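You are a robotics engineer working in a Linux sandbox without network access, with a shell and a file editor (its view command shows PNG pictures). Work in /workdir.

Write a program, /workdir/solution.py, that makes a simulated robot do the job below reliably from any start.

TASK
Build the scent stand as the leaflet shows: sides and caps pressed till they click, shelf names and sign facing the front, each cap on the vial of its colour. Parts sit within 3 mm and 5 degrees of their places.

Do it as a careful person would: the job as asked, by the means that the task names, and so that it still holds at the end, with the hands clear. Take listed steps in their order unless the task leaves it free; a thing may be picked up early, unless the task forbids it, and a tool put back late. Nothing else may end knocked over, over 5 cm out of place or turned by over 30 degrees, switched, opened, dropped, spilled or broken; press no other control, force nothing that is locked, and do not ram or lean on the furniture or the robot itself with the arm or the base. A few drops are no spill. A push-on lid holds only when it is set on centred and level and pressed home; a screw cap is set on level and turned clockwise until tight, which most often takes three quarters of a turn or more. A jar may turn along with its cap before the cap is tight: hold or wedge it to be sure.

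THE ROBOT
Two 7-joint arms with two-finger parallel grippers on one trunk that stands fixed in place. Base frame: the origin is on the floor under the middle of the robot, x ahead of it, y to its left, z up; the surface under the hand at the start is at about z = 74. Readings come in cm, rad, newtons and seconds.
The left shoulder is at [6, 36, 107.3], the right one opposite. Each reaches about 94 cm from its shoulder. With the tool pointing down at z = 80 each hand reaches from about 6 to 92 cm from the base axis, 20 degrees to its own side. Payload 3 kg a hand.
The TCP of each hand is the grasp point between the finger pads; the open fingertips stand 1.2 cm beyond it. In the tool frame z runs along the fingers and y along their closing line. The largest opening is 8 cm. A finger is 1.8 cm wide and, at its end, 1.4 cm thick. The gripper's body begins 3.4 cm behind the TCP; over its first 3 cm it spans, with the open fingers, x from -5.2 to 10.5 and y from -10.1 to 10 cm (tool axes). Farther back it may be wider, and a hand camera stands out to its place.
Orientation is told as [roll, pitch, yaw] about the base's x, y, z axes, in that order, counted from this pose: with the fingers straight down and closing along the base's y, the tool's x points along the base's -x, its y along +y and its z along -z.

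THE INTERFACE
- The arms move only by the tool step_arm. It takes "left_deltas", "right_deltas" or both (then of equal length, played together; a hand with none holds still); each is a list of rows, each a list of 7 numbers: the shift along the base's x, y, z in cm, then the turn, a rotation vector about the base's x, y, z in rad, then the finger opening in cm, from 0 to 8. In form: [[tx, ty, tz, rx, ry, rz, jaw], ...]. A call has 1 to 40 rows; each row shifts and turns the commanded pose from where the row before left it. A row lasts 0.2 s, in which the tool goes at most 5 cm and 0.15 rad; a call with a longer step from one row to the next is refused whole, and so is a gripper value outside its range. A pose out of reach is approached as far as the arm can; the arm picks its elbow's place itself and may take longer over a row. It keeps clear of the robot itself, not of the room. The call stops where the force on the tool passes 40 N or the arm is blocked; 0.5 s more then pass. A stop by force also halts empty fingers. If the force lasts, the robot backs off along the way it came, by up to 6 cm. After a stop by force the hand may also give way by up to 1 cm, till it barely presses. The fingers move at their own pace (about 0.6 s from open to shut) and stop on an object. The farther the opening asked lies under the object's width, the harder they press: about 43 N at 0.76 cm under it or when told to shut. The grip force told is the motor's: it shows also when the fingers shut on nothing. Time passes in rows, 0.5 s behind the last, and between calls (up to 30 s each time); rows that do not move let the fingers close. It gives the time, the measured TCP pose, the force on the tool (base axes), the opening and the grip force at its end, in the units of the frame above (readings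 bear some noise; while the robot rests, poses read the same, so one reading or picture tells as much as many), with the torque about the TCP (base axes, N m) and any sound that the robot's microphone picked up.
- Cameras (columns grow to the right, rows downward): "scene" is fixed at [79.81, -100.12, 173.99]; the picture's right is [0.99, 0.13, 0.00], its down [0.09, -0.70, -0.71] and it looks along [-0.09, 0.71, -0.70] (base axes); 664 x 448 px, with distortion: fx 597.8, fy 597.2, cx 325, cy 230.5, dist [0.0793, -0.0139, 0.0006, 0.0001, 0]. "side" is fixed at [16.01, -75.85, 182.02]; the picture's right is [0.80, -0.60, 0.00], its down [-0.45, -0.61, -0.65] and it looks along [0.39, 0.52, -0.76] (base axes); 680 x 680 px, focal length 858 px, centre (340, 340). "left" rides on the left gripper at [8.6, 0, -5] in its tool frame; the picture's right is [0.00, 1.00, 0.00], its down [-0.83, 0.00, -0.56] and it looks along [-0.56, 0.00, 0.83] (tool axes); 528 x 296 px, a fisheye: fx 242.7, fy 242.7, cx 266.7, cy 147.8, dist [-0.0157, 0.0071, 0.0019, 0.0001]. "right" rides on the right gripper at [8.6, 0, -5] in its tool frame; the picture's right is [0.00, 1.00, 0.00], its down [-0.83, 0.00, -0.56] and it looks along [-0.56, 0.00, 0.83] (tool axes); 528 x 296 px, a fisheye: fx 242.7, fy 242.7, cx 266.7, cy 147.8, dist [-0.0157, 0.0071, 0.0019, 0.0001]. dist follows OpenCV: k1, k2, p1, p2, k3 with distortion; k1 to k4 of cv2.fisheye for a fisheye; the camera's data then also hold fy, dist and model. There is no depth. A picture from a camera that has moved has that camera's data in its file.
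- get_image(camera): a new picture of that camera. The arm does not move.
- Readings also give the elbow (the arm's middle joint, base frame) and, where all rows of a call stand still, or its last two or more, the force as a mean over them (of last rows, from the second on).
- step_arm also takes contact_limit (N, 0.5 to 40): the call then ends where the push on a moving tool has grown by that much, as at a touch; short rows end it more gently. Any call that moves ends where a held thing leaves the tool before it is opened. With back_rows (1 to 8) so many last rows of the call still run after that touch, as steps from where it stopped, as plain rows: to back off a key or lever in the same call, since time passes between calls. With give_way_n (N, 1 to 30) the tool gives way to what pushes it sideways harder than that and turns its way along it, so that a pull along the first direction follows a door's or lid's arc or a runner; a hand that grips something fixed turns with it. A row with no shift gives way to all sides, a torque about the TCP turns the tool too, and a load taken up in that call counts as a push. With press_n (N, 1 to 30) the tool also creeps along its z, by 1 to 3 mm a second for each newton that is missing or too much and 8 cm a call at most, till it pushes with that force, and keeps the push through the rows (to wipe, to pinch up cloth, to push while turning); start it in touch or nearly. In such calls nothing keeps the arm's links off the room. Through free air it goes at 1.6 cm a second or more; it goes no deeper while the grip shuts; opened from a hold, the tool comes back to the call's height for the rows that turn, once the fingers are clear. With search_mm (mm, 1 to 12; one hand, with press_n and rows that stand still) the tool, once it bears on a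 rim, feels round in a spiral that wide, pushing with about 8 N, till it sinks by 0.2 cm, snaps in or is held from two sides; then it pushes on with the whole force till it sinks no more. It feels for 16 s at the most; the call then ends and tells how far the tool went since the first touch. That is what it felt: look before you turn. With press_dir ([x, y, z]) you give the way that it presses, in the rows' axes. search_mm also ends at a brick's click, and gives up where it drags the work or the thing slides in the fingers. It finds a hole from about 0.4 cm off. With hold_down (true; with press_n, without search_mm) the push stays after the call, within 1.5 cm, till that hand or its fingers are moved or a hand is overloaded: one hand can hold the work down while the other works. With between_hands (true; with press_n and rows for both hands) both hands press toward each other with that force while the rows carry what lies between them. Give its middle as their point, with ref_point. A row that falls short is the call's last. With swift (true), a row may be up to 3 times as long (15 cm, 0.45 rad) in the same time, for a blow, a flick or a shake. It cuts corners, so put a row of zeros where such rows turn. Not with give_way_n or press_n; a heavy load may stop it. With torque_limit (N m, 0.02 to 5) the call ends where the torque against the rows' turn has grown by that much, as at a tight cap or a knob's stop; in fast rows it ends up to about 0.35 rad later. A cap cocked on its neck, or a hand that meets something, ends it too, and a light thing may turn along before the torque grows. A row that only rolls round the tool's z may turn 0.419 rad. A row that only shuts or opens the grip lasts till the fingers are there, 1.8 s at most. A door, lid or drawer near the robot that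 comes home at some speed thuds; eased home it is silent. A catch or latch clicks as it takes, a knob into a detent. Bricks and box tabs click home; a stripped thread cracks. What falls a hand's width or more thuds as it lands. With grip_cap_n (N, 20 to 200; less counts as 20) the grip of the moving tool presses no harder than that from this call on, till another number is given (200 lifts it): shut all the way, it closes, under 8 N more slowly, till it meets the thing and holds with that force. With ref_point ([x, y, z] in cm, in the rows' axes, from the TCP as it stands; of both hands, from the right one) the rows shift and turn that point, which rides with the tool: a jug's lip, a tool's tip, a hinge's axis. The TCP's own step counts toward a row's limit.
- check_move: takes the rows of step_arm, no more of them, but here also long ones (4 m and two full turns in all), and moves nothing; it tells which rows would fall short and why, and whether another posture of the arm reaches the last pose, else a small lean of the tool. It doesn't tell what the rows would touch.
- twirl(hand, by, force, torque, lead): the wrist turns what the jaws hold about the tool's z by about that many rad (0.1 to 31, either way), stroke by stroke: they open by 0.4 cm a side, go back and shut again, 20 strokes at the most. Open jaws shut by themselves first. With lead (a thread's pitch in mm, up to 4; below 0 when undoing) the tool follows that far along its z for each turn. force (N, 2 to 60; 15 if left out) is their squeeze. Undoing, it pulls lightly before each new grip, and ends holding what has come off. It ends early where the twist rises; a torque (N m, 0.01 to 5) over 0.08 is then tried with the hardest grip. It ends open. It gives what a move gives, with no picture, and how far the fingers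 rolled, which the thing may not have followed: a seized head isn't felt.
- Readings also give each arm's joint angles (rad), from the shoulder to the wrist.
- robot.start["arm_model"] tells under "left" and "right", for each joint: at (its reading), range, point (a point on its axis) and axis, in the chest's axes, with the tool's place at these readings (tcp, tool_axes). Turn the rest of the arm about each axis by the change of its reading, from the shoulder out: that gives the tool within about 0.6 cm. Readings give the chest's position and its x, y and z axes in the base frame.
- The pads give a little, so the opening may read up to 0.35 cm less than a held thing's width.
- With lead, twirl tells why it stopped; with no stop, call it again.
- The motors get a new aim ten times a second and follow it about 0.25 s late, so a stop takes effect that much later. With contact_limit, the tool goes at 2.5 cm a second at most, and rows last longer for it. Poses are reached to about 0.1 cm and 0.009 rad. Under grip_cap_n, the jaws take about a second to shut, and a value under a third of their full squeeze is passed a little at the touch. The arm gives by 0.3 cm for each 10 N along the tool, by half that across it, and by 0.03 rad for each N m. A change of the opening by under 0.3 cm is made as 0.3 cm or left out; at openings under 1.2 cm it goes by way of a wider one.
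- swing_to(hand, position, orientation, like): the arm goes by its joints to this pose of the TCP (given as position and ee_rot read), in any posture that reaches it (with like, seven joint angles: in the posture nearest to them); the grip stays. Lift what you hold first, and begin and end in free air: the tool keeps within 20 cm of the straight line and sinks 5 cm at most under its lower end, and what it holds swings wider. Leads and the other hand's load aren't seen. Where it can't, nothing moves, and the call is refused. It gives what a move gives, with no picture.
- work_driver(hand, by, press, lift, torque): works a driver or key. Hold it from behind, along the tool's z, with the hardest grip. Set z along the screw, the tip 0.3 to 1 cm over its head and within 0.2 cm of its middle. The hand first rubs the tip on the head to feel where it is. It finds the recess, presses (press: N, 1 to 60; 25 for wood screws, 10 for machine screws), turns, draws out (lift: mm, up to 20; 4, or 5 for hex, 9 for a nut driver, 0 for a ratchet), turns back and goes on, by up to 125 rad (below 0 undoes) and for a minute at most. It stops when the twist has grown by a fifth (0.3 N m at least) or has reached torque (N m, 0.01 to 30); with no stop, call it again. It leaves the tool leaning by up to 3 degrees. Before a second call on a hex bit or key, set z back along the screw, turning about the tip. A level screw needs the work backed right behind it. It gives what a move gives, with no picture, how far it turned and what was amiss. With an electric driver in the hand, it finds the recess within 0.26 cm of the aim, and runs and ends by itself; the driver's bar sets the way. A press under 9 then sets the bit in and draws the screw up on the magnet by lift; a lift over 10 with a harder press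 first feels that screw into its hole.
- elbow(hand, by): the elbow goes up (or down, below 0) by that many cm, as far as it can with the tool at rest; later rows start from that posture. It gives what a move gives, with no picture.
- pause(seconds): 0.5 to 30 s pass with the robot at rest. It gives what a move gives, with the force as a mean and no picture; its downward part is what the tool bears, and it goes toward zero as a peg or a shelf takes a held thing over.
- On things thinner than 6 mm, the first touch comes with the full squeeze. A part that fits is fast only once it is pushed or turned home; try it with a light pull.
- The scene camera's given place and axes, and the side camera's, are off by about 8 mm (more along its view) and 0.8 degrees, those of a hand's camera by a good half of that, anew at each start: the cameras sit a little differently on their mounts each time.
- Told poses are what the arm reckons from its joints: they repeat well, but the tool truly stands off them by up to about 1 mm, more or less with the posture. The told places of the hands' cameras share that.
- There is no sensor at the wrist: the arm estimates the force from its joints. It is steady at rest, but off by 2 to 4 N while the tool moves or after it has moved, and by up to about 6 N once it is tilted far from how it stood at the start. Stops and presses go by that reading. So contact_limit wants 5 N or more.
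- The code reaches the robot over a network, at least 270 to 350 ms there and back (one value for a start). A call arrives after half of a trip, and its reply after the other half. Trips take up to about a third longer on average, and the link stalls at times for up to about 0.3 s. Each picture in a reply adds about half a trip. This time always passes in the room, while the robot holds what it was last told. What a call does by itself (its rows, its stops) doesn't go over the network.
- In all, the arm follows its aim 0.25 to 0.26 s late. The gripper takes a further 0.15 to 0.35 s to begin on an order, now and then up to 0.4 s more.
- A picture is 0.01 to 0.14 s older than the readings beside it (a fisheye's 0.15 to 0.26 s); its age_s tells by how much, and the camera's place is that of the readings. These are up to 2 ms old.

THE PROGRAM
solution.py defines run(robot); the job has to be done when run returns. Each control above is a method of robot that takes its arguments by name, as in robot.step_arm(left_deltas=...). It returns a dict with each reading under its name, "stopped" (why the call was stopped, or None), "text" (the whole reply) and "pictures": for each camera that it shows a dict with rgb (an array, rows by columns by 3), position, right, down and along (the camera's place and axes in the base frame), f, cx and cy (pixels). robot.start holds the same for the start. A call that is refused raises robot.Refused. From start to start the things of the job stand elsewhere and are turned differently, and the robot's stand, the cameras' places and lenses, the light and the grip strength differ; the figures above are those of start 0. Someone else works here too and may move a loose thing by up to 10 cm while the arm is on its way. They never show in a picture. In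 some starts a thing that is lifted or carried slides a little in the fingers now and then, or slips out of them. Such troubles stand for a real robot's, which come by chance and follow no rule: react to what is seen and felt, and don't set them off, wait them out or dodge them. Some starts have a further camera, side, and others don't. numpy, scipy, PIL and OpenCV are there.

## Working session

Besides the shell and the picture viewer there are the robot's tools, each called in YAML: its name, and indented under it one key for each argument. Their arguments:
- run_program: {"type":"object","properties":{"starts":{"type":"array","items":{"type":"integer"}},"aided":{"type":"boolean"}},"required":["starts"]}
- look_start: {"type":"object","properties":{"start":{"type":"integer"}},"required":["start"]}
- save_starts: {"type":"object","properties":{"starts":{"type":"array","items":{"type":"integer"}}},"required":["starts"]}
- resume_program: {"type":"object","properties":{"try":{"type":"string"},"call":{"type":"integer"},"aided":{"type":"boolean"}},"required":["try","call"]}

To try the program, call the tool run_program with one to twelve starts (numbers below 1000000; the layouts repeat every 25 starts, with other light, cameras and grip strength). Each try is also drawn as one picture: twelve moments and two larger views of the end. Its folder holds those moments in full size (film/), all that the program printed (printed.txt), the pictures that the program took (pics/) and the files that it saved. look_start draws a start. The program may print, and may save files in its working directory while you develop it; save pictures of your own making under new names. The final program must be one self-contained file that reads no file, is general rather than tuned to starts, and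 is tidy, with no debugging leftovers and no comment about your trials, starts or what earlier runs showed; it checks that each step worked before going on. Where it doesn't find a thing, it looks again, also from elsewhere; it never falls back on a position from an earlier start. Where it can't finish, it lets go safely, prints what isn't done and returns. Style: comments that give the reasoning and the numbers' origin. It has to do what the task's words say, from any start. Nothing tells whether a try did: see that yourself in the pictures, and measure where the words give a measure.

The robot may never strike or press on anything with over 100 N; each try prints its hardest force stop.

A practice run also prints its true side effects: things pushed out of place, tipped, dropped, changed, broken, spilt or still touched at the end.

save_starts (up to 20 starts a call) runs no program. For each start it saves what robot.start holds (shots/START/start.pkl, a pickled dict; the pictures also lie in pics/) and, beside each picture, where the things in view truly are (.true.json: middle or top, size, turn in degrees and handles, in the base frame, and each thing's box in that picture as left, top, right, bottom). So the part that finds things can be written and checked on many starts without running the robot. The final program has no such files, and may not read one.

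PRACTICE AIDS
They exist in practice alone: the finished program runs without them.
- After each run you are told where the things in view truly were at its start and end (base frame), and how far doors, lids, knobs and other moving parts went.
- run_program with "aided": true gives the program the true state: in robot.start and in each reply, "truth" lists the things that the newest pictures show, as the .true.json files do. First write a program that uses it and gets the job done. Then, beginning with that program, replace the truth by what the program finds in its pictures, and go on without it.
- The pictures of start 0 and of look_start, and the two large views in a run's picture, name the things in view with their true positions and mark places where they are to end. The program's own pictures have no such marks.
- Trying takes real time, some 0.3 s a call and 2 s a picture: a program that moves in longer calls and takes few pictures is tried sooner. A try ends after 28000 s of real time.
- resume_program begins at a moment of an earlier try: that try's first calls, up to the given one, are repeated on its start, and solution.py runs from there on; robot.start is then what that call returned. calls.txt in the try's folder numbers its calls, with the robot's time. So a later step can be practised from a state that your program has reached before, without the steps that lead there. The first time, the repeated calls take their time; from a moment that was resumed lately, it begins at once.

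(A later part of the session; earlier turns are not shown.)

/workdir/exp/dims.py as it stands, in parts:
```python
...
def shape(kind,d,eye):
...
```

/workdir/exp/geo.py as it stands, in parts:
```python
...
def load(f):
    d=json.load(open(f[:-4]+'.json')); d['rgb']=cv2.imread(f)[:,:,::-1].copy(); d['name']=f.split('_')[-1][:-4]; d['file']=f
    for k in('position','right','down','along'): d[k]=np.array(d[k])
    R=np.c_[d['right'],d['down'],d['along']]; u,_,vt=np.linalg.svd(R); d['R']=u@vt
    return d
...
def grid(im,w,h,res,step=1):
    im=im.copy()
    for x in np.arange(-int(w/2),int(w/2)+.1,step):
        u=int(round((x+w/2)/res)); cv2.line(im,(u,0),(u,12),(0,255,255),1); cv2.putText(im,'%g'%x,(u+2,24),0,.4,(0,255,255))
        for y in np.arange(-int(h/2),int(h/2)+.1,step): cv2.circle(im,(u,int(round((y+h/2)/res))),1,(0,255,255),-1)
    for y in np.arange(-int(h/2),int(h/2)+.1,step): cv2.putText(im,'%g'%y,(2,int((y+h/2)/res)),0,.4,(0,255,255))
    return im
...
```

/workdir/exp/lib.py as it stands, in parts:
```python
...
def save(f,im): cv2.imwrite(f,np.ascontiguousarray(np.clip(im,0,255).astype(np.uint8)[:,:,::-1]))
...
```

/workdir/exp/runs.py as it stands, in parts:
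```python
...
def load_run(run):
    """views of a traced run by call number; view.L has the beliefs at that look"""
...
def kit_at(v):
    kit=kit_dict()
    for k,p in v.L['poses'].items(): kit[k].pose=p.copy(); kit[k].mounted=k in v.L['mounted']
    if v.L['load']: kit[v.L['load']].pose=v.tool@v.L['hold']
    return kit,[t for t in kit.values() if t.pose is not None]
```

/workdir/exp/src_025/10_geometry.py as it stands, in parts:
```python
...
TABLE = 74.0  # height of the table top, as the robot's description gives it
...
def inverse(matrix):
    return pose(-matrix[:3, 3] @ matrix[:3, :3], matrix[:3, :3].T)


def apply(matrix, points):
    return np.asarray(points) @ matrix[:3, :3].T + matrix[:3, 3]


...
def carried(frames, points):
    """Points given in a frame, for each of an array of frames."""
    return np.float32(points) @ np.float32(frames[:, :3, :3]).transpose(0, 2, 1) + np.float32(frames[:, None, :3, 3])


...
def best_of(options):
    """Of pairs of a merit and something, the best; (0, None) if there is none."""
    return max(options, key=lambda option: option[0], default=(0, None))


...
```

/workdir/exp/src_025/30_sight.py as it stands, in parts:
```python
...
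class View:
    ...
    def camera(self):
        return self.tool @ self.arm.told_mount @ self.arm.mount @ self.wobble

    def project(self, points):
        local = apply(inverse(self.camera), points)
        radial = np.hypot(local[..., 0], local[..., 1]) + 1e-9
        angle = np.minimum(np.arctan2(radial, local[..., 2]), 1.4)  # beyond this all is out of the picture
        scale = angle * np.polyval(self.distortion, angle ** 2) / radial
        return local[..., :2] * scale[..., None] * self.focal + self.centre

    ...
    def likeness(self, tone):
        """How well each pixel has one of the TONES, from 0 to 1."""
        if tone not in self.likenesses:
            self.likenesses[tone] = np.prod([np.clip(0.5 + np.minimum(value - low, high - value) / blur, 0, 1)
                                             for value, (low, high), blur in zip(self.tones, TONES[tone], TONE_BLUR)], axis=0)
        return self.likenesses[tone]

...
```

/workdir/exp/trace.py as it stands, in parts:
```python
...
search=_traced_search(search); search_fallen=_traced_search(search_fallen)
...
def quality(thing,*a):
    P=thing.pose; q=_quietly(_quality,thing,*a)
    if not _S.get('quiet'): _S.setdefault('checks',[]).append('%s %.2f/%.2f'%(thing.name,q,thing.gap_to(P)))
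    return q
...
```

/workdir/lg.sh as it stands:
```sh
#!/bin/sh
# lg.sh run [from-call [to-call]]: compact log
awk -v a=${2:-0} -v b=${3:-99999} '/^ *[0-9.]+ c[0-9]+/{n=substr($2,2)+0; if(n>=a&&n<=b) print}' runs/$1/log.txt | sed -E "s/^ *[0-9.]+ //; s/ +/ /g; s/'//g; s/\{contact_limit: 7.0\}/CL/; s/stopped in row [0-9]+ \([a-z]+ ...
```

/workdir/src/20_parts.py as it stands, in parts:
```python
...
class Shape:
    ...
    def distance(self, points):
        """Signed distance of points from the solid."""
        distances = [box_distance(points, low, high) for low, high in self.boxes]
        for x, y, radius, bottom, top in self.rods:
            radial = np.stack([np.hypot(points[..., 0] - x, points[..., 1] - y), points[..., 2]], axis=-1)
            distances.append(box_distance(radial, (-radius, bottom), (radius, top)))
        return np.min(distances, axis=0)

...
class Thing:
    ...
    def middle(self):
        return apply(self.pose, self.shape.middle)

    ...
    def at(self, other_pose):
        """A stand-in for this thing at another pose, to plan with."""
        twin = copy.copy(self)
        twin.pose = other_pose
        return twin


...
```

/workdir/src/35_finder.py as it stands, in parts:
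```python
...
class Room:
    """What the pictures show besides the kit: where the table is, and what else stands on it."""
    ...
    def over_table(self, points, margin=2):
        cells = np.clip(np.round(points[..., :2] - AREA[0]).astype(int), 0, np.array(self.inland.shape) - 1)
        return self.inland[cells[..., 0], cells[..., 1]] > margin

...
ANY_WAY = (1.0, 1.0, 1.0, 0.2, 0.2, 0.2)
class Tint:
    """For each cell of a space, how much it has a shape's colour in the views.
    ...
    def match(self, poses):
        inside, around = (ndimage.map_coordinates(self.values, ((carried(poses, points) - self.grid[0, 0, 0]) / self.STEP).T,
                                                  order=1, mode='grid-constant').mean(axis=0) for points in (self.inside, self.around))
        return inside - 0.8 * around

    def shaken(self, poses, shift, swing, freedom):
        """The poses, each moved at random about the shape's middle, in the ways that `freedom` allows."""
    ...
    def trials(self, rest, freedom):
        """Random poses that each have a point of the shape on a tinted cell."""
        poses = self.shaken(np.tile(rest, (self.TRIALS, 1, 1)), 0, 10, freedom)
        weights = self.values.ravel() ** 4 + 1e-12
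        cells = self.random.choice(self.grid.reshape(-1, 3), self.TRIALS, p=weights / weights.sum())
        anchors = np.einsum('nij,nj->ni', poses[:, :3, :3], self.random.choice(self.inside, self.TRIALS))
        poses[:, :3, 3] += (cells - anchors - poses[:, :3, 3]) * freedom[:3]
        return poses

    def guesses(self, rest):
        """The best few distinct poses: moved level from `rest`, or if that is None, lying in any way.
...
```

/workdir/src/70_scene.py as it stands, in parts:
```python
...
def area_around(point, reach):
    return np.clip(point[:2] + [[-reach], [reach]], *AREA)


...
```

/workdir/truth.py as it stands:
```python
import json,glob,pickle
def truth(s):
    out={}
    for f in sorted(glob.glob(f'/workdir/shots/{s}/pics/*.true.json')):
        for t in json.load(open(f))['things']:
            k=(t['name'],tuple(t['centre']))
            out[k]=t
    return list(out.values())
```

```bash
cd /workdir && W=210 ./lg.sh 026_start59 174 220 | grep -v relax; ls runs/026_start7/pics | sed -n 20,40p | tr '\n' ' '; cat exp/runs.py; cat exp/t_crop.py
```

```text
c174 search left side .50 [68.4 33.6 81.9] up[0 0 1.0] views [158, 160, 168, 171, 174]
c174 checks right side .83/.18, rack .60/.22
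c174 take left side left .67 h-180 l-15 > h177 l-15 grip[0 7.8 12.4][62 6 76]
c176 l {hand: left, by: np.float64(32.66230089874257)} [76.39 33.42 93.25] F [-.2 -.1 -1.0] open 2.54 
c177 fit 177 left side [-.08 .11 .02] [0 .0 .7] s.72/.48 n82
c179 l CL [76.22 33.76 87.73] F [-.2 -.6 4.4] open 2.54 
c180 l [76.19 33.76 87.73] F [.2 0 5.0] open 1.21 
c182 held 182 left side [.06 .01 -.20] [-.1 -.9 .1] s.65
c182 insert left .67 h-180 l-15 > h177 l-15 grip[0 7.8 12.4][62 6 76]
c184 held 184 left side [0 0 .00] [0 .0 0] s.80
c184 fit 184 board [.05 .07 -.14] [.1 0 -.1] s.99/.97 n278
c186 l CL [70.23 5.89 88.25] F [.4 -.8 .5] open 1.21 
c187 l {P8, gw2} [70.38 5.92 87.89] F [.6 -1.7 7.9] open 1.21 
c188 l {P30, gw2} [71.58 5.69 87.47] F [7.5 -.2 28.2] open 1.21 
c189 l [71.58 5.72 87.46] F [-.7 .4 1.0] open 2.5 
c192 fit 192 board+ [-.03 .02 .01] [0 -.1 .3] s.85/.81 n354
c192 fit 192 left side [-.21 .01 .11] [.3 -.4 .6] s.83/.70 n78
c192 push_home left side
c195 r {hand: right, by: np.float64(32.6609017021882)} [61.37 6.55 89.13] F [.3 .3 .5] open 0 
c196 fit 196 left side [.23 -.07 .02] [0 0 0] s.65/.31 n78
c198 r CL [61.62 6.52 83.79] F [0 -1.4 1.8] open 0 TOUCH
c199 r {P30, gw2} [61.64 6.54 83.76] F [-1.7 -3.1 31.0] open 0 
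c207 push_home left side
c209 fit 209 left side [.11 .02 .13] [0 0 .0] s.81/.54 n90
c211 r CL [61.70 6.49 83.78] F [-1.0 -.5 1.9] open 0 TOUCH
c212 r {P30, gw2} [61.71 6.51 83.76] F [-2.0 -2.2 29.9] open 0 
c220 take right side left .74 h2 l30 > h-3 l30 grip[0 2.7 6.8][61 -11 76]
018_left.png 021_left.json 021_left.png 023_left.json 023_left.png 026_left.json 026_left.png 028_left.json 028_left.png 032_right.json 032_right.png 035_right.json 035_right.png 038_right.json 038_right.png 042_left.json 042_left.png 045_left.json 045_left.png 048_left.json 048_left.png from exp.lib import *
import json,os
from PIL import Image
def load_run(run):
    """views of a traced run by call number; view.L has the beliefs at that look"""
    s=int(run.split('start')[1]); D=pickle.load(open(f'/workdir/runs/{run}/looks.pkl','rb')); views={}
    ck=sorted(glob.glob(f'/workdir/runs/{run}/ck*.pkl'))
    class R: Refused=Exception; start=pickle.load(open(ck[0],'rb'))['start'] if ck else FakeRobot(s).start
    link=Link(R); arms={k:Arm(link,k) for k in('left','right')}
    files=sorted((f for f in glob.glob(f'/workdir/runs/{run}/pics/*.png') if not os.path.basename(f).startswith('000')),key=lambda f:int(os.path.basename(f).split('_')[0]))
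    files=files[len(files)-len(D['looks']):]
    for (n,L),f in zip(D['looks'].items(),files):
        j=json.load(open(f[:-4]+'.json')); j['rgb']=np.array(Image.open(f).convert('RGB')); a=arms[L['side']]; assert L['side'] in f
        a.mount=inverse(a.told_mount)@L['mount']; v=View(a,j,L['tool'],L['opening']); v.L=L; v.number=n; views[n]=v
    return arms,views,D
def kit_at(v):
    kit=kit_dict()
    for k,p in v.L['poses'].items(): kit[k].pose=p.copy(); kit[k].mounted=k in v.L['mounted']
    if v.L['load']: kit[v.L['load']].pose=v.tool@v.L['hold']
    return kit,[t for t in kit.values() if t.pose is not None]
from exp.runs import *
# t_crop run x y z half out n n n
run=sys.argv[1]; P=np.array([float(v) for v in sys.argv[2:5]]); half=float(sys.argv[5]); arms,V,D=load_run(run); tiles=[]
for n in map(int,sys.argv[7:]):
    v=V[n]; u=v.project(P); r=half*243/np.linalg.norm(v.camera[:3,3]-P)
    M=np.array([[120/r,0,120-u[0]*120/r],[0,120/r,120-u[1]*120/r]]); im=cv2.warpAffine(v.rgb,M,(240,240),flags=cv2.INTER_CUBIC)
    cv2.putText(im,str(n),(3,14),0,.5,(255,255,0),1); tiles.append(im)
while len(tiles)%6 and len(tiles)>6: tiles.append(tiles[0]*0)
save(sys.argv[6],np.vstack([np.hstack(tiles[k:k+6]) for k in range(0,len(tiles),6)]))
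```

```bash
cd /workdir && cat src/30_sight.py
```

```text
# ---------------------------------------------------------------------------
# Sight: pictures of the hand cameras, and fitting the parts' edges to them
# ---------------------------------------------------------------------------

# Tones of the parts, measured against the table's so that light and colour cast drop out: ranges of
# hue (degrees in the plane of log red/green and log blue/green), saturation (the distance in that
# plane) and log brightness.
TONES = {'red': ((-14, 10), (0.5, 2.0), (-2.0, 0.4)),
         'orange': ((-55, -21), (0.5, 1.6), (-1.9, 0.4)),
         'yellow': ((-98, -70), (0.45, 2.0), (-1.7, 0.7)),
         'green': ((-168, -112), (0.22, 1.5), (-2.1, 0.4)),
         'blue': ((102, 152), (0.28, 1.3), (-2.0, 0.4)),
         'purple': ((45, 85), (0.28, 1.3), (-1.9, 0.5)),
         'pink': ((0, 43), (0.16, 0.6), (-1.0, 0.8)),
         'brown': ((-46, -15), (0.17, 0.62), (-1.7, 0.0)),
         'beech': ((-72, -47), (0.17, 0.85), (-1.4, 0.6)),
         'glass': ((-45, 12), (0.25, 1.1), (-4.0, -1.2)),
         'cream': ((-200, 200), (-1, 0.22), (0.12, 2.0)),
         'black': ((-200, 200), (-1, 0.2), (-4.0, -0.42))}  # facing up it mirrors the ceiling, and is only dark grey
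TONE_BLUR = (8, 0.1, 0.12)  # the ranges fade out over this much

# All that the arms reach of the table.
AREA = np.array([[18.0, -66.0], [104.0, 66.0]])


def hue_of(tone):
    """A tone's direction in (log red/green, log blue/green, log brightness)."""
    return about('z', np.mean(TONES[tone][0]))[:, 0]


def plane(area, z, step):
    """A grid of points over an area, at one height."""
    x, y = np.meshgrid(*(np.arange(low, high + 1e-6, step) for low, high in area.T), indexing='ij')
    return np.stack([x, y, z + 0 * x], axis=-1)


def unhidden(eye, points, things):
    """Which points are seen from `eye` past all the things."""
    seen = np.ones(len(points), bool)
    sights = unit(points - eye)
    for thing in things:
        toward, into = thing.middle - eye, inverse(thing.pose)
        near = seen & (toward @ toward - np.maximum(sights @ toward, 0) ** 2 < thing.shape.radius ** 2)
        if near.any():
            seen[near] = ~thing.shape.hides(apply(into, eye), apply(into, points[near]))
    return seen


class View:
    """One picture of a hand camera."""

    FIELD = 250  # px from the centre; beyond it the fisheye's picture darkens

    def __init__(self, arm, picture, tool, opening):
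        self.arm, self.tool = arm, tool
        self.wobble = np.eye(4)  # error of this one reading of the arm's pose
        self.focal = np.array([picture['f'], picture['fy']])
        self.centre = np.array([picture['cx'], picture['cy']])
        self.distortion = [*picture['dist'][::-1], 1]
        self.rgb = cv2.GaussianBlur(picture['rgb'].astype(np.float32), (0, 0), 0.5)
        self.size = np.array(self.rgb.shape[1::-1])
        self.usable = np.zeros(self.rgb.shape[:2], np.uint8)
        cv2.circle(self.usable, tuple(int(c) for c in self.size // 2), self.FIELD, 1, -1)
        self.usable[:4] = self.usable[-4:] = 0
        for low, high in finger_boxes(opening):
            self.paint(self.usable, apply(tool, lattice(np.subtract(low, 0.1), np.add(high, 0.1), 1)), 0)
        self.likenesses = {}

    @property
    def camera(self):
        return self.tool @ self.arm.told_mount @ self.arm.mount @ self.wobble

    def project(self, points):
        local = apply(inverse(self.camera), points)
        radial = np.hypot(local[..., 0], local[..., 1]) + 1e-9
        angle = np.minimum(np.arctan2(radial, local[..., 2]), 1.4)  # beyond this all is out of the picture
        scale = angle * np.polyval(self.distortion, angle ** 2) / radial
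        return local[..., :2] * scale[..., None] * self.focal + self.centre

    def paint(self, image, points, value):
        """Fill the outline that a convex set of points has in the picture."""
        cv2.fillConvexPoly(image, cv2.convexHull(np.round(self.project(points)).astype(np.int32)), value)

    def covered(self, things):
        mask = np.zeros_like(self.usable)
        for thing in things:
            for corners in thing.shape.hulls:
                self.paint(mask, apply(thing.pose, corners), 1)
        return mask

    def at(self, image, pixels):
        """Values of an image at the nearest pixels; its border stands for all outside."""
        columns, rows = np.moveaxis(np.clip(np.round(pixels), 0, self.size - 1).astype(int), -1, 0)
        return image[rows, columns]

    @cached_property
    def logs(self):
        """Log red/green, log blue/green and log brightness; 10 levels are added to calm the dark."""
        red, green, blue = np.moveaxis(np.log(self.rgb + 10), 2, 0)
        return np.dstack([red - green, blue - green, np.log(self.rgb.mean(axis=2) + 10)])

    @cached_property
    def tones(self):
        """Hue, saturation and brightness of each pixel, against the table's.

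        The table is the commonest of the nearly grey colours.  Its brightness is taken locally, for the shadows.
        """
        inside = np.zeros_like(self.usable)
        self.paint(inside, plane(AREA * (1, 0.75) + [[12, 0], [-12, 0]], TABLE, 4).reshape(-1, 3), 1)
        inside &= self.usable
        chroma, bright = self.logs[..., :2], self.logs[..., 2]
        counts, reds, blues = np.histogram2d(*chroma[(inside > 0) & (bright > 4)].T, (24, 32), [[-0.12, 0.12], [-0.3, 0.02]])
        red, blue = np.unravel_index(ndimage.gaussian_filter(counts, 1.5).argmax(), counts.shape)
        chroma = chroma - np.float32([reds[red:red + 2].mean(), blues[blue:blue + 2].mean()])
        saturation = np.linalg.norm(chroma, axis=2)
        table = np.float32(inside * (saturation < 0.05) * (bright > 3.8)) + 1e-6
        usual = np.average(bright, weights=table)
        local = (cv2.blur(table * bright, (91, 91)) + 0.02 * usual) / (cv2.blur(table, (91, 91)) + 0.02)
        return np.degrees(np.arctan2(chroma[..., 1], chroma[..., 0])), saturation, bright - local

    @cached_property
    def plain(self):
        """Pixels that are grey and even, like the bare table."""
        _, saturation, bright = self.tones
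        spread = cv2.morphologyEx(cv2.GaussianBlur(bright, (0, 0), 0.8), cv2.MORPH_GRADIENT, np.ones((5, 5), np.uint8))
        return (cv2.blur(saturation, (3, 3)) < 0.08) & (spread < 0.2) & (bright > -0.9)

    def likeness(self, tone):
        """How well each pixel has one of the TONES, from 0 to 1."""
        if tone not in self.likenesses:
            self.likenesses[tone] = np.prod([np.clip(0.5 + np.minimum(value - low, high - value) / blur, 0, 1)
                                             for value, (low, high), blur in zip(self.tones, TONES[tone], TONE_BLUR)], axis=0)
        return self.likenesses[tone]

    def shows(self, points, things):
        """Which points are in the picture, with neither the fingers nor one of the things before them."""
        shown = self.at(self.usable, self.project(points)) > 0
        shown[shown] = unhidden(self.camera[:3, 3], points[shown], things)
        return shown

    def edge_samples(self, things):
        """Points on the things' visible edges that have no parallel edge so near that the two would blur.

        Gives the points, the edges' normals in the picture, and the index of each point's thing.
        """
        parts = []
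        for index, thing in enumerate(things):
            points, tangents, numbers = thing.shape.outline(apply(inverse(thing.pose), self.camera[:3, 3]))
            parts.append((apply(thing.pose, points), tangents @ thing.pose[:3, :3].T, numbers + 1000 * index))
        points, tangents, numbers = (np.concatenate(part) for part in zip(*parts))
        shown = self.shows(points, things)
        points, tangents, numbers = points[shown], tangents[shown], numbers[shown]
        pixels = self.project(points)
        normals = unit(self.project(points + 0.01 * tangents) - pixels)[:, ::-1] * (-1, 1)
        first, second = cKDTree(pixels).query_pairs(6, output_type='ndarray').T
        close = ((numbers[first] != numbers[second])
                 & (np.abs((normals[first] * normals[second]).sum(axis=1)) > 0.8)
                 & (np.abs(((pixels[first] - pixels[second]) * normals[first]).sum(axis=1)) < 2.5))
        alone = np.ones(len(points), bool)
        alone[first[close]] = alone[second[close]] = False
        return points[alone], normals[alone], numbers[alone] // 1000

    def edge_offsets(self, points, normals, reach):
        """How far along its normal the picture's edge lies from each point (px), and a weight from 0 to 1."""
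        steps = np.arange(-reach - 1.5, reach + 1.51, 0.5)
        line = self.project(points)[:, None] + normals[:, None] * steps[:, None]
        profile = 0
        for aside in (-1, 0, 1):
            where = (line + aside * normals[:, None, ::-1] * (-1, 1)).astype(np.float32)
            profile = profile + cv2.remap(self.rgb, where[..., 0], where[..., 1], cv2.INTER_CUBIC) / 3
        slope, steps = np.linalg.norm(profile[:, 4:] - profile[:, :-4], axis=2) / 2, steps[3:-3]
        before, here, after = slope[:, :-2], slope[:, 1:-1], slope[:, 2:]
        peaks = here * (here >= before) * (here > after)
        best = np.arange(len(points)), np.argmax(peaks * np.exp(-(steps / reach) ** 2), axis=1)
        between = 0.25 * (before - after) / np.minimum(before - 2 * here + after, -1e-6)
        # Grain gives slopes of up to 3 levels a pixel; a clear edge has 15 or more.
        return (steps + np.clip(between, -0.5, 0.5))[best], np.clip((peaks[best] - 3) / 12, 0, 1)

    def pull(self, points, normals):
        """How each point's picture moves along its normal as the point moves along x, y and z (px/cm)."""
        moved = self.project(points[:, None] + 0.01 * np.eye(3)) - self.project(points)[:, None]
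        return (moved * normals[:, None]).sum(axis=2) / 0.01


def twist(values):
    return pose(values[:3], turn(values[3:]))


def leverage(pull, points, frame):
    """Change of the edge offsets with the shift and turn of a frame that carries the points."""
    return np.c_[pull @ frame[:3, :3], np.cross(points - frame[:3, 3], pull) @ frame[:3, :3]]


class Body:
    """Things that move as one in a fit, and how far they may: shifts (cm) and turns (rad) in a frame."""

    def __init__(self, things, slack, frame=None):
        self.things, self.slack = things, np.array(slack, float)
        self.frame = pose(things[0].middle) if frame is None else frame
        self.moved = np.zeros(6)
        self.support = self.samples = 0  # share of the edge samples that met an edge, and their number
        self.weakest = 0                 # that share among the edges that pin it down in its least sure direction

    def move(self, values):
        motion = self.frame @ twist(values) @ inverse(self.frame)
        for thing in self.things:
            thing.pose = motion @ thing.pose
        self.frame, self.moved = motion @ self.frame, self.moved + values

    def rate(self, met, change):
        """A plank that has moved along its length still meets most edges, so each direction is rated too."""
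        self.samples, self.support = len(met), met.sum() / max(len(met), 1)
        across = unit(change[:, :3]) @ np.array([turn(UP * angle)[0] for angle in np.radians(range(0, 180, 10))]).T
        self.weakest = ((met @ across ** 2 + 1) / ((across ** 2).sum(axis=0) + 1)).min()


MOUNT_SLACK = np.repeat([0.5, 0.01], 3)     # as the robot's description gives it
WOBBLE_SLACK = np.repeat([0.04, 0.0015], 3)


def as_values(matrix):
    return np.r_[matrix[:3, 3], turn_between(np.eye(4), matrix)]


def fit(views, bodies, things, reaches, calibrate=False):
    """Move the bodies till their edges lie on the pictures' edges.

    `things` are all that may be in view.  Each round looks for edges within one of `reaches` (px).
    With `calibrate`, the cameras' mounts are fitted too.
    """
    arms = list({view.arm: None for view in views}) if calibrate else []
    wobbling = views if len(views) > 1 else []
    slack = np.concatenate([body.slack for body in bodies] + [MOUNT_SLACK] * len(arms) + [WOBBLE_SLACK] * len(wobbling))
    block = {item: slice(6 * k, 6 * k + 6) for k, item in enumerate(bodies + arms + wobbling)}
    owner = np.array([next((k for k, body in enumerate(bodies) if thing in body.things), -1) for thing in things])
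    for reach in reaches:
        rows = []
        for view in views:
            points, normals, index = view.edge_samples(things)
            points, normals, owners = (values[owner[index] >= 0] for values in (points, normals, owner[index]))
            if not len(points):
                continue
            pull = view.pull(points, normals)
            change = np.zeros((len(points), len(slack)))
            for k in np.unique(owners):
                change[owners == k, block[bodies[k]]] = leverage(pull[owners == k], points[owners == k], bodies[k].frame)
            for item in {view, view.arm} & block.keys():
                change[:, block[item]] = -leverage(pull, points, view.camera)
            rows.append((change, *view.edge_offsets(points, normals, reach), owners))
        if not rows:
            return
        change, offsets, strengths, owners = (np.concatenate(part) for part in zip(*rows))
        gone = np.concatenate([body.moved for body in bodies] + [as_values(arm.mount) for arm in arms]
                              + [as_values(view.wobble) for view in wobbling])
        step = np.zeros(len(slack))
        for _ in range(5):  # least squares, reweighted so that stray edges count for little
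            errors = offsets - change @ step
            weighted = change.T * (strengths / (1 + (errors / (0.3 * reach)) ** 2) ** 2)
            step = np.linalg.solve(weighted @ change + np.diag(slack ** -2), weighted @ offsets - gone / slack ** 2)
        for k, body in enumerate(bodies):
            body.move(step[block[body]])
            body.rate(((np.abs(errors) < 1) & (strengths > 0.1))[owners == k], change[owners == k, block[body]])
        for arm in arms:
            arm.mount = arm.mount @ twist(step[block[arm]])
        for view in wobbling:
            view.wobble = view.wobble @ twist(step[block[view]])
```

```bash
cd /workdir && python -m exp.t_crop 026_start7 72 29 80 13 v/a.png 70 72 74 76 78 80 303 305 307 309 311 313 && python -m exp.t_crop 026_start59 62 6 79 12 v/b.png 184 192 196 209 && python -c "
from PIL import Image
a=Image.open('v/a.png');b=Image.open('v/b.png');c=Image.new('RGB',(a.width,a.height+b.height));c.paste(a,(0,0));c.paste(b,(0,a.height));c.save('v/c.png')"
```

```text
(no output)
```

View /workdir/v/c.png

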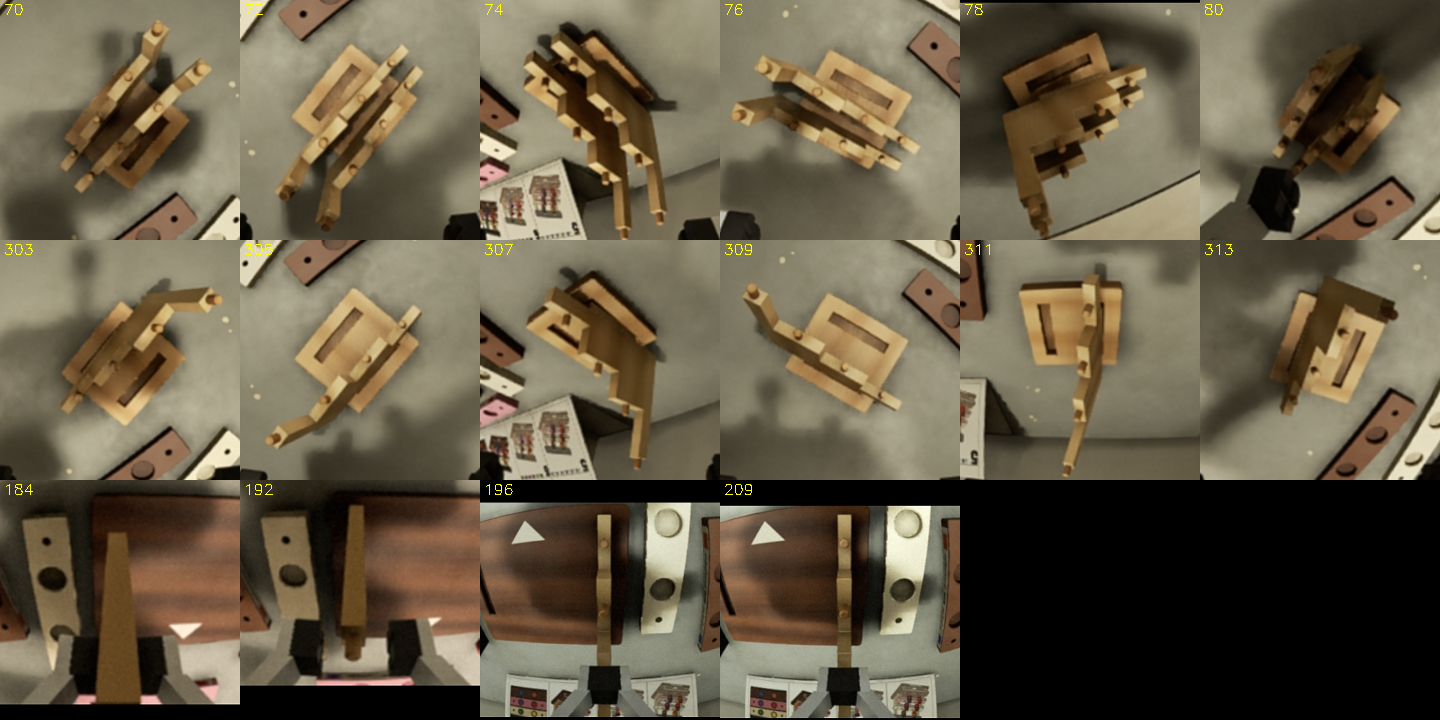

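```bash
cd /workdir && cat exp/lib.py | head -60; cat exp/t_seek.py | head -50; for r in runs/02[0-6]_start*; do n=$(grep -cE 'c[0-9]+ seek' $r/log.txt 2>/dev/null); [ "${n:-0}" -gt 0 ] && echo -n "${r#runs/}:$n "; done
```

```text
"""scratch: loads the src files as one namespace"""
import glob, pickle, sys, time
sys.path.insert(0,'/workdir')
for _f in sorted(glob.glob('/workdir/src/*.py')): exec(compile(open(_f).read(),_f,'exec'))
from truth import truth
class FakeRobot:
    class Refused(Exception): pass
    def __init__(s,n): s.start=pickle.load(open(f'/workdir/shots/{n%25}/start.pkl','rb'))
def save(f,im): cv2.imwrite(f,np.ascontiguousarray(np.clip(im,0,255).astype(np.uint8)[:,:,::-1]))
def fake_arms(s):
    link=Link(FakeRobot(s)); return {k:Arm(link,k) for k in('left','right')}
def load_survey(s,run='005'):
    arms=fake_arms(s); raw=pickle.load(open(glob.glob(f'/workdir/runs/{run}_start{s}/views.pkl')[0],'rb'))
    return arms,[View(arms[side],p,T,o) for side,p,T,o in raw]
def kit_dict():
    b,parts=make_kit(); return {t.name:t for t in [b,Thing('rack',rack_shape())]+parts}
def true_kit(s):
    kit=kit_dict(); n=0; sides=[]
    for t in truth(s):
        name={'stand board':'board','name board':'sign'}.get(t['name'],t['name']); z=74
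        if name=='stepped side': name=('left side','right side')[n]; n+=1; z=75.6; sides.append(t)
        if name in kit: kit[name].pose=pose((*t['centre'][:2],z),about('z',t['yaw']))
    if len(sides)==2: kit['rack'].pose=pose((*np.mean([t['centre'][:2] for t in sides],0),74),about('z',sides[0]['yaw']))
    return kit
def overlay(v,things,scale=2):
    im=cv2.resize(v.rgb*(0.6+0.4*v.usable[...,None]).astype(np.float32),None,fx=scale,fy=scale,interpolation=cv2.INTER_CUBIC)
    P,N,I=v.edge_samples(things)
    if len(P):
        off,w=v.edge_offsets(P,N,2.5)
        for u,o,ww in zip((v.project(P)+.5)*scale-.5,off,w): cv2.circle(im,(int(round(u[0])),int(round(u[1]))),int(scale>1.7),(0,255,0) if abs(o)<1 and ww>.1 else (255,0,255),-1)
    return im
from exp.runs import *
import re
# replays every logged search of a fallen thing
for run in sys.argv[1:]:
    arms,V,D=load_run(run); room=Room([v for n,v in V.items() if n<23]); done=set()
    lines=open(f'runs/{run}/log.txt').read().split('\n'); prev=''
    for line in lines:
        m=re.search(r'c(\d+) +search (.*?) ([\d.]+) \[(.*?)\] up\[(.*?)\] views \[(.*)\]',line)
        if m and int(m[1])>36 and len(m[6].split(','))<5:
            views=[V[int(n)] for n in m[6].split(',')]; kit,things=kit_at(views[-1]); t=kit[m[2]]; others=[x for x in things if x is not t]
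            before=max(n for n in V if n<views[0].number and m[2] in V[n].L['poses']); last=V[before].L['poses'][m[2]]; t0=time.time()
            q,P=search_fallen(t,views,room,others,area_around(apply(last,t.shape.middle),22),[last,t.home])
            print(run[4:],m[1],m[2],'old',m[3],m[4],'up',m[5],'NEW %.2f'%q,P is not None and (t.at(P).middle.round(1),P[2,:3].round(1)),'%.0fs'%(time.time()-t0),flush=True)
020_start3:8 022_start1:3 022_start12:6 022_start13:5 022_start14:1 022_start15:13 022_start16:2 022_start18:4 022_start2:2 022_start4:1 022_start7:6 024_start28:5 024_start30:4 024_start31:2 024_start33:3 024_start44:1 024_start45:1 024_start47:1 024_start48:3 024_start49:3 025_start52:2 025_start54:3 025_start58:8 025_start59:9 025_start60:1 025_start63:10 026_start4:11 026_start52:9 026_start58:9 026_start59:10 026_start63:14 026_start7:13 
```

```bash
cd /workdir && cat > exp/cases.py <<'E'
from exp.runs import *
import re
from functools import lru_cache
def list_cases():
    out=[]
    for d in sorted(glob.glob('/workdir/runs/02[2456]_start*')):
        run=d.split('/')[-1]; lines=open(d+'/log.txt').read().split('\n'); pend=False; lastq={}
        for line in lines:
            if re.search(r'c\d+ seek',line): pend=True
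            m=re.search(r'c(\d+) +search (.*?) ([\d.]+) \[(.*?)\] up\[(.*?)\] views \[(.*)\]',line)
            if m and pend:
                pend=False; ns=[int(n) for n in m[6].split(',')]
                if len(ns)<5: out.append((run,m[2],tuple(ns),float(m[3]),m[4]))
    return out
@lru_cache(2)
def loaded(run):
    arms,V,D=load_run(run); return V,Room([v for n,v in V.items() if n<23])
def case(run,name,ns):
    V,room=loaded(run); views=[V[n] for n in ns]; kit,things=kit_at(views[-1]); t=kit[name]; others=[x for x in things if x is not t]
    for v in views: v.wobble=np.eye(4)
    before=max(n for n in V if n<ns[0] and name in V[n].L['poses']); last=V[before].L['poses'][name]
    return t,views,room,others,last,kit
if __name__=='__main__':
    for c in list_cases():
        if c[3]<.62: print(*c)
    print(len(list_cases()))
E
python -m exp.cases
```

```text
022_start1 cream shelf (180, 183, 186, 188) 0.57 76.4 9.0 74.9
022_start13 sign (272, 274, 276, 279) 0.12 37.8 -3.5 77.1
022_start15 sign (66, 68, 70, 73) 0.37 57.7 -17.8 76.0
022_start15 sign (107, 109, 111, 113) 0.0 42.0 -23.8 89.0
022_start15 sign (140, 142, 144, 146) 0.0 41.0 -24.6 88.5
022_start15 sign (173, 175, 177, 179) 0.37 26.8 5.1 78.0
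022_start15 purple cap (173, 175, 177, 179) 0.52 45.3 -18.3 75.1
022_start15 right side (270, 272, 274, 276) 0.17 68.7 35.3 81.9
022_start15 right side (317, 319, 322, 325) 0.53 61.1 48.5 81.9
022_start15 right side (366, 368, 370, 372) 0.23 53.6 38.4 83.7
022_start15 right side (409, 411, 413, 416) 0.55 39.5 -5.0 81.9
022_start15 sign (409, 411, 413, 416) 0.26 56.2 -19.3 76.1
022_start16 cream shelf (154, 156, 159, 161) 0.6 72.4 26.2 74.9
022_start18 orange cap (349, 352, 355, 358) 0.46 52.2 -23.8 74.9
022_start2 yellow vial (286, 288, 290, 292) 0.0 68.2 -11.2 76.0
022_start7 sign (50, 52, 54, 56) 0.0 41.7 -25.2 92.1
022_start7 sign (88, 91, 93, 96) 0.5 22.2 -0.6 76.7
024_start30 purple cap (442, 444, 446, 448) 0.52 54.1 5.6 75.1
024_start48 cream shelf (174, 177, 179, 182) 0.58 37.5 -0.0 74.9
024_start48 red cap (389, 391, 394, 397) 0.55 49.2 -17.7 74.9
025_start54 left side (51, 54, 57, 59) 0.19 50.4 16.7 82.7
025_start54 right side (136, 138, 140, 142) 0.24 62.2 46.5 82.7
025_start58 left side (83, 85, 87, 89) 0.2 74.2 44.1 82.7
025_start58 left side (128, 131, 134, 136) 0.45 63.4 48.6 82.7
025_start58 left side (177, 180, 182, 184) 0.48 66.1 42.9 82.7
025_start58 left side (224, 227, 230, 232) 0.46 65.0 44.4 81.9
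025_start58 left side (273, 276, 278, 280) 0.46 66.7 44.3 82.7
025_start58 left side (320, 323, 325, 327) 0.46 64.9 42.3 82.7
025_start58 left side (367, 370, 372, 374) 0.54 66.1 43.1 82.7
025_start59 left side (68, 71, 74, 76) 0.25 71.2 39.9 82.7
025_start59 left side (116, 118, 120, 122) 0.52 84.7 38.9 81.9
025_start59 left side (163, 165, 167, 169) 0.37 82.1 42.5 81.9
025_start59 left side (210, 212, 214, 216) 0.36 76.0 40.6 81.9
025_start59 left side (257, 259, 261, 263) 0.37 78.1 44.4 81.9
025_start59 right side (257, 259, 261, 263) 0.37 78.4 46.9 82.7
025_start59 left side (340, 342, 344, 346) 0.22 62.8 -62.5 81.9
025_start59 left side (384, 386, 388, 390) 0.37 75.7 43.1 81.9
025_start63 brown shelf (188, 190, 192, 194) 0.18 62.4 0.8 78.1
026_start4 brown shelf (185, 188, 190, 193) 0.16 41.1 15.2 76.4
026_start4 brown shelf (256, 259, 261, 264) 0.24 87.9 4.7 74.9
026_start4 brown shelf (327, 330, 332, 335) 0.25 87.8 4.8 74.9
026_start4 brown shelf (404, 407, 409, 412) 0.24 88.9 4.6 74.9
026_start4 brown shelf (473, 476, 478, 481) 0.31 65.4 -52.7 76.4
026_start4 brown shelf (550, 553, 555, 558) 0.22 88.8 4.6 74.9
026_start4 brown shelf (634, 637, 639, 642) 0.29 44.3 10.7 77.2
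026_start52 right side (182, 185, 188, 190) 0.3 62.4 36.7 82.6
026_start52 right side (237, 240, 243, 245) 0.41 62.1 36.0 82.7
026_start52 brown shelf (317, 319, 321, 324) 0.21 70.9 6.9 77.3
026_start58 left side (118, 120, 122, 124) 0.21 77.6 37.8 81.9
026_start58 brown shelf (264, 266, 269, 271) 0.13 63.1 -3.2 78.7
026_start58 brown shelf (324, 327, 330, 332) 0.36 59.3 -0.7 78.6
026_start59 left side (70, 72, 74, 76) 0.23 82.2 34.4 82.7
026_start59 left side (140, 142, 144, 146) 0.57 82.3 40.6 81.9
026_start59 left side (154, 156, 158, 160) 0.27 69.6 32.2 82.5
026_start59 brown shelf (398, 400, 402, 405) 0.38 48.4 0.1 76.6
026_start63 brown shelf (261, 263, 266, 269) 0.16 57.7 6.1 76.4
026_start63 brown shelf (325, 327, 330, 332) 0.27 98.5 -9.2 74.9
026_start63 brown shelf (404, 406, 409, 411) 0.26 96.3 -10.1 76.4
026_start63 brown shelf (479, 481, 484, 486) 0.29 98.7 -9.8 74.9
026_start63 brown shelf (556, 558, 561, 563) 0.28 98.8 -9.6 74.9
026_start7 left side (70, 72, 74, 76) 0.21 86.6 27.3 81.9
026_start7 left side (150, 152, 154, 156) 0.32 73.1 21.4 82.9
026_start7 left side (225, 227, 229, 231) 0.24 74.2 20.5 81.9
026_start7 right side (303, 305, 307, 309) 0.21 71.6 30.9 82.4
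026_start7 right side (375, 378, 380, 383) 0.34 59.3 -59.4 74.6
026_start7 right side (449, 452, 454, 457) 0.33 80.9 42.8 74.6
026_start7 right side (521, 524, 526, 529) 0.4 59.3 -59.5 74.6
026_start7 right side (595, 598, 600, 603) 0.42 80.1 41.4 74.6
026_start7 right side (669, 672, 674, 677) 0.4 59.2 -59.4 74.6
026_start7 right side (743, 746, 748, 751) 0.43 59.3 -59.2 74.6
149
```

```bash
cd /workdir && cat > exp/t_edge.py <<'E'
from exp.cases import *
HARD=[('022_start15','right side',(270,272,274,276)),('022_start15','right side',(366,368,370,372)),('025_start54','left side',(51,54,57,59)),('025_start54','right side',(136,138,140,142)),
('025_start58','left side',(83,85,87,89)),('025_start59','left side',(68,71,74,76)),('025_start63','brown shelf',(188,190,192,194)),('026_start4','brown shelf',(185,188,190,193)),('026_start4','brown shelf',(256,259,261,264)),('026_start4','brown shelf',(634,637,639,642)),
('026_start52','right side',(182,185,188,190)),('026_start52','right side',(237,240,243,245)),('026_start52','brown shelf',(317,319,321,324)),('026_start58','left side',(118,120,122,124)),('026_start58','brown shelf',(264,266,269,271)),('026_start58','brown shelf',(324,327,330,332)),
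('026_start59','left side',(70,72,74,76)),('026_start59','left side',(154,156,158,160)),('026_start59','brown shelf',(398,400,402,405)),('026_start63','brown shelf',(261,263,266,269)),('026_start63','brown shelf',(325,327,330,332)),
('026_start7','left side',(70,72,74,76)),('026_start7','left side',(150,152,154,156)),('026_start7','left side',(225,227,229,231)),('026_start7','right side',(303,305,307,309))]
def edgeness(v,sig):
    g=np.sqrt(sum((cv2.Sobel(v.rgb,cv2.CV_32F,*d)**2).sum(axis=2) for d in((1,0),(0,1))))/8
    e=np.clip((g-3)/12,0,1)
    return cv2.GaussianBlur(e,(0,0),sig) if sig else e
class Tint2(Tint):
    LAM=1.5; SIG=0.7; MASK=True; POW=4
    def __init__(self,shape,views,room,others,area,heights):
        Tint.__init__(self,shape,views,room,others if self.MASK else [],area,heights)
        total,seen=0,0.5
        for view in views:
            near=cv2.dilate(np.float32(view.likeness(shape.tone)),np.ones((5,5)))
            pixels=view.project(self.grid); usable=view.at(view.usable,pixels)
            total,seen=total+usable*view.at(edgeness(view,self.SIG)*(0.3+0.7*near),pixels),seen+usable
        self.edges=total/seen*room.over_table(self.grid)
        for o in others:
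            m=np.linalg.norm(self.grid-o.middle,axis=-1)<o.shape.radius+1
            if m.any():
                d=o.shape.distance(apply(inverse(o.pose),self.grid[m])); self.edges[m]*=d>0.4; self.values[m]=np.where(d<-0.3,-0.5,self.values[m])
        self.rim=shape.edge_points[self.random.permutation(len(shape.edge_points))[:100]]
    def match(self,poses):
        e=ndimage.map_coordinates(self.edges,((carried(poses,self.rim)-self.grid[0,0,0])/self.STEP).T,order=1,mode='grid-constant').mean(axis=0)
        return Tint.match(self,poses)+self.LAM*e
    def trials(self,rest,freedom):
        poses=self.shaken(np.tile(rest,(self.TRIALS,1,1)),0,10,freedom)
        weights=self.edges.ravel().astype(float)**self.POW+1e-12
        cells=self.random.choice(self.grid.reshape(-1,3),self.TRIALS,p=weights/weights.sum())
        anchors=np.einsum('nij,nj->ni',poses[:,:3,:3],self.random.choice(self.rim,self.TRIALS))
        poses[:,:3,3]+=(cells-anchors-poses[:,:3,3])*freedom[:3]
        return poses
REF=pickle.load(open('exp/ref.pkl','rb')) if os.path.exists('exp/ref.pkl') else {}
def note(key,q,P):
    R=pickle.load(open('exp/ref.pkl','rb')) if os.path.exists('exp/ref.pkl') else {}
    if q>R.get(key,(0,))[0]: R[key]=(q,P); pickle.dump(R,open('exp/ref.pkl','wb'))
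def area_for(t,last,views):
    # where the views look
    c=np.mean([v.camera[:3,3]+v.camera[:3,2]*(77-v.camera[2,3])/v.camera[2,2] for v in views],axis=0); m=apply(last,t.shape.middle)
    return area_around(m if np.linalg.norm((m-c)[:2])<12 else c,22)
if __name__=='__main__':
    V=eval(sys.argv[1])
    for key in HARD:
        t,views,room,others,last,kit=case(*key); area=area_for(t,last,views); out=[]
        for var in V:
            t0=time.time(); T=type('T',(Tint2,),var)(t.shape,views,room,others,area,(TABLE,TABLE+20))
            fs=[(quality(tr,views,others,ANY_WAY),tr.pose) for tr in map(t.at,T.guesses(None))]; q,P=best_of(fs); note(key,q,P); out.append('%.2f'%q)
        print(key[0][1:],key[1],key[2][0],*out,P is not None and (t.at(P).middle.round(1),P[2,:3].round(1)),'%.0fs'%(time.time()-t0),flush=True)
E
export OMP_NUM_THREADS=1 OPENBLAS_NUM_THREADS=1; timeout 570 python -m exp.t_edge "[dict(MASK=False,LAM=0),dict(MASK=False),dict()]" | sed 's/array//g'
```

```text
22_start15 right side 270 0.24 0.81 0.28 (([57.9, 36.5, 85.4]), ([-0.1,  0.2,  1. ])) 5s
22_start15 right side 366 0.24 0.41 0.43 (([55.9, 37. , 83.9]), ([0. , 0.1, 1. ])) 4s
25_start54 left side 51 0.26 0.58 0.66 (([51.5,  9.4, 76.4]), ([-1.,  0.,  0.])) 4s
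25_start54 right side 136 0.27 0.81 0.79 (([68.4, 46.1, 83.1]), ([0. , 0.1, 1. ])) 4s
25_start58 left side 83 0.25 0.32 0.58 (([65.7, 32.6, 82.4]), ([-0. ,  0.1,  1. ])) 4s
25_start59 left side 68 0.74 0.77 0.28 (([70.1, 33. , 84.8]), ([-0., -1., -0.])) 3s
25_start63 brown shelf 188 0.12 0.20 0.20 (([82.1, -5.3, 91.3]), ([-0. ,  0.4,  0.9])) 3s
26_start4 brown shelf 185 0.80 0.59 0.80 (([44.5, 10.7, 76.5]), ([ 0.1, -0.2, -1. ])) 4s
26_start4 brown shelf 256 0.61 0.84 0.84 (([44.5, 10.7, 76.5]), ([ 0.1, -0.2, -1. ])) 4s
26_start4 brown shelf 634 0.49 0.74 0.66 (([44.4, 10.8, 76.5]), ([ 0.1, -0.2, -1. ])) 4s
26_start52 right side 182 0.24 0.76 0.57 (([62. , 35.4, 83.9]), ([0., 0., 1.])) 3s
26_start52 right side 237 0.20 0.66 0.68 (([61.9, 35.4, 83.8]), ([0., 0., 1.])) 4s
26_start52 brown shelf 317 0.83 0.83 0.83 (([71.5,  6.8, 77.4]), ([-0.2,  0. ,  1. ])) 4s
26_start58 left side 118 0.44 0.80 0.80 (([66.3, 34.1, 83.4]), ([ 0., -0.,  1.])) 4s
26_start58 brown shelf 264 0.75 0.71 0.25 (([84.4, -9.8, 87.1]), ([0.4, 0.7, 0.6])) 4s
26_start58 brown shelf 324 0.78 0.76 0.77 (([60.1, -0.4, 78.2]), ([-0.,  1., -0.])) 4s
26_start59 left side 70 0.29 0.78 0.52 (([69.2, 33.7, 83.3]), ([-0. ,  0.2,  1. ])) 4s
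26_start59 left side 154 0.50 0.81 0.78 (([68.8, 33.7, 83.5]), ([ 0., -0.,  1.])) 3s
26_start59 brown shelf 398 0.52 0.57 0.77 (([48.8,  0. , 77.3]), ([ 0.1,  0.4, -0.9])) 4s
26_start63 brown shelf 261 0.40 0.81 0.40 (([58.4,  3.7, 79.1]), ([ 0.1, -1. , -0.2])) 4s
26_start63 brown shelf 325 0.45 0.45 0.82 (([59.5,  3.9, 77.6]), ([0.1, 0.5, 0.8])) 3s
26_start7 left side 70 0.26 0.82 0.82 (([71. , 27.3, 83.4]), ([ 0., -0.,  1.])) 5s
26_start7 left side 150 0.20 0.24 0.24 (([73.9, 24.5, 81.3]), ([-0.8,  0.3,  0.5])) 3s
26_start7 left side 225 0.28 0.23 0.23 (([73.5, 25. , 81.2]), ([-0.8,  0.2,  0.6])) 4s
26_start7 right side 303 0.21 0.36 0.23 (([74. , 28.8, 82.1]), ([-0. ,  1. , -0.3])) 3s
```

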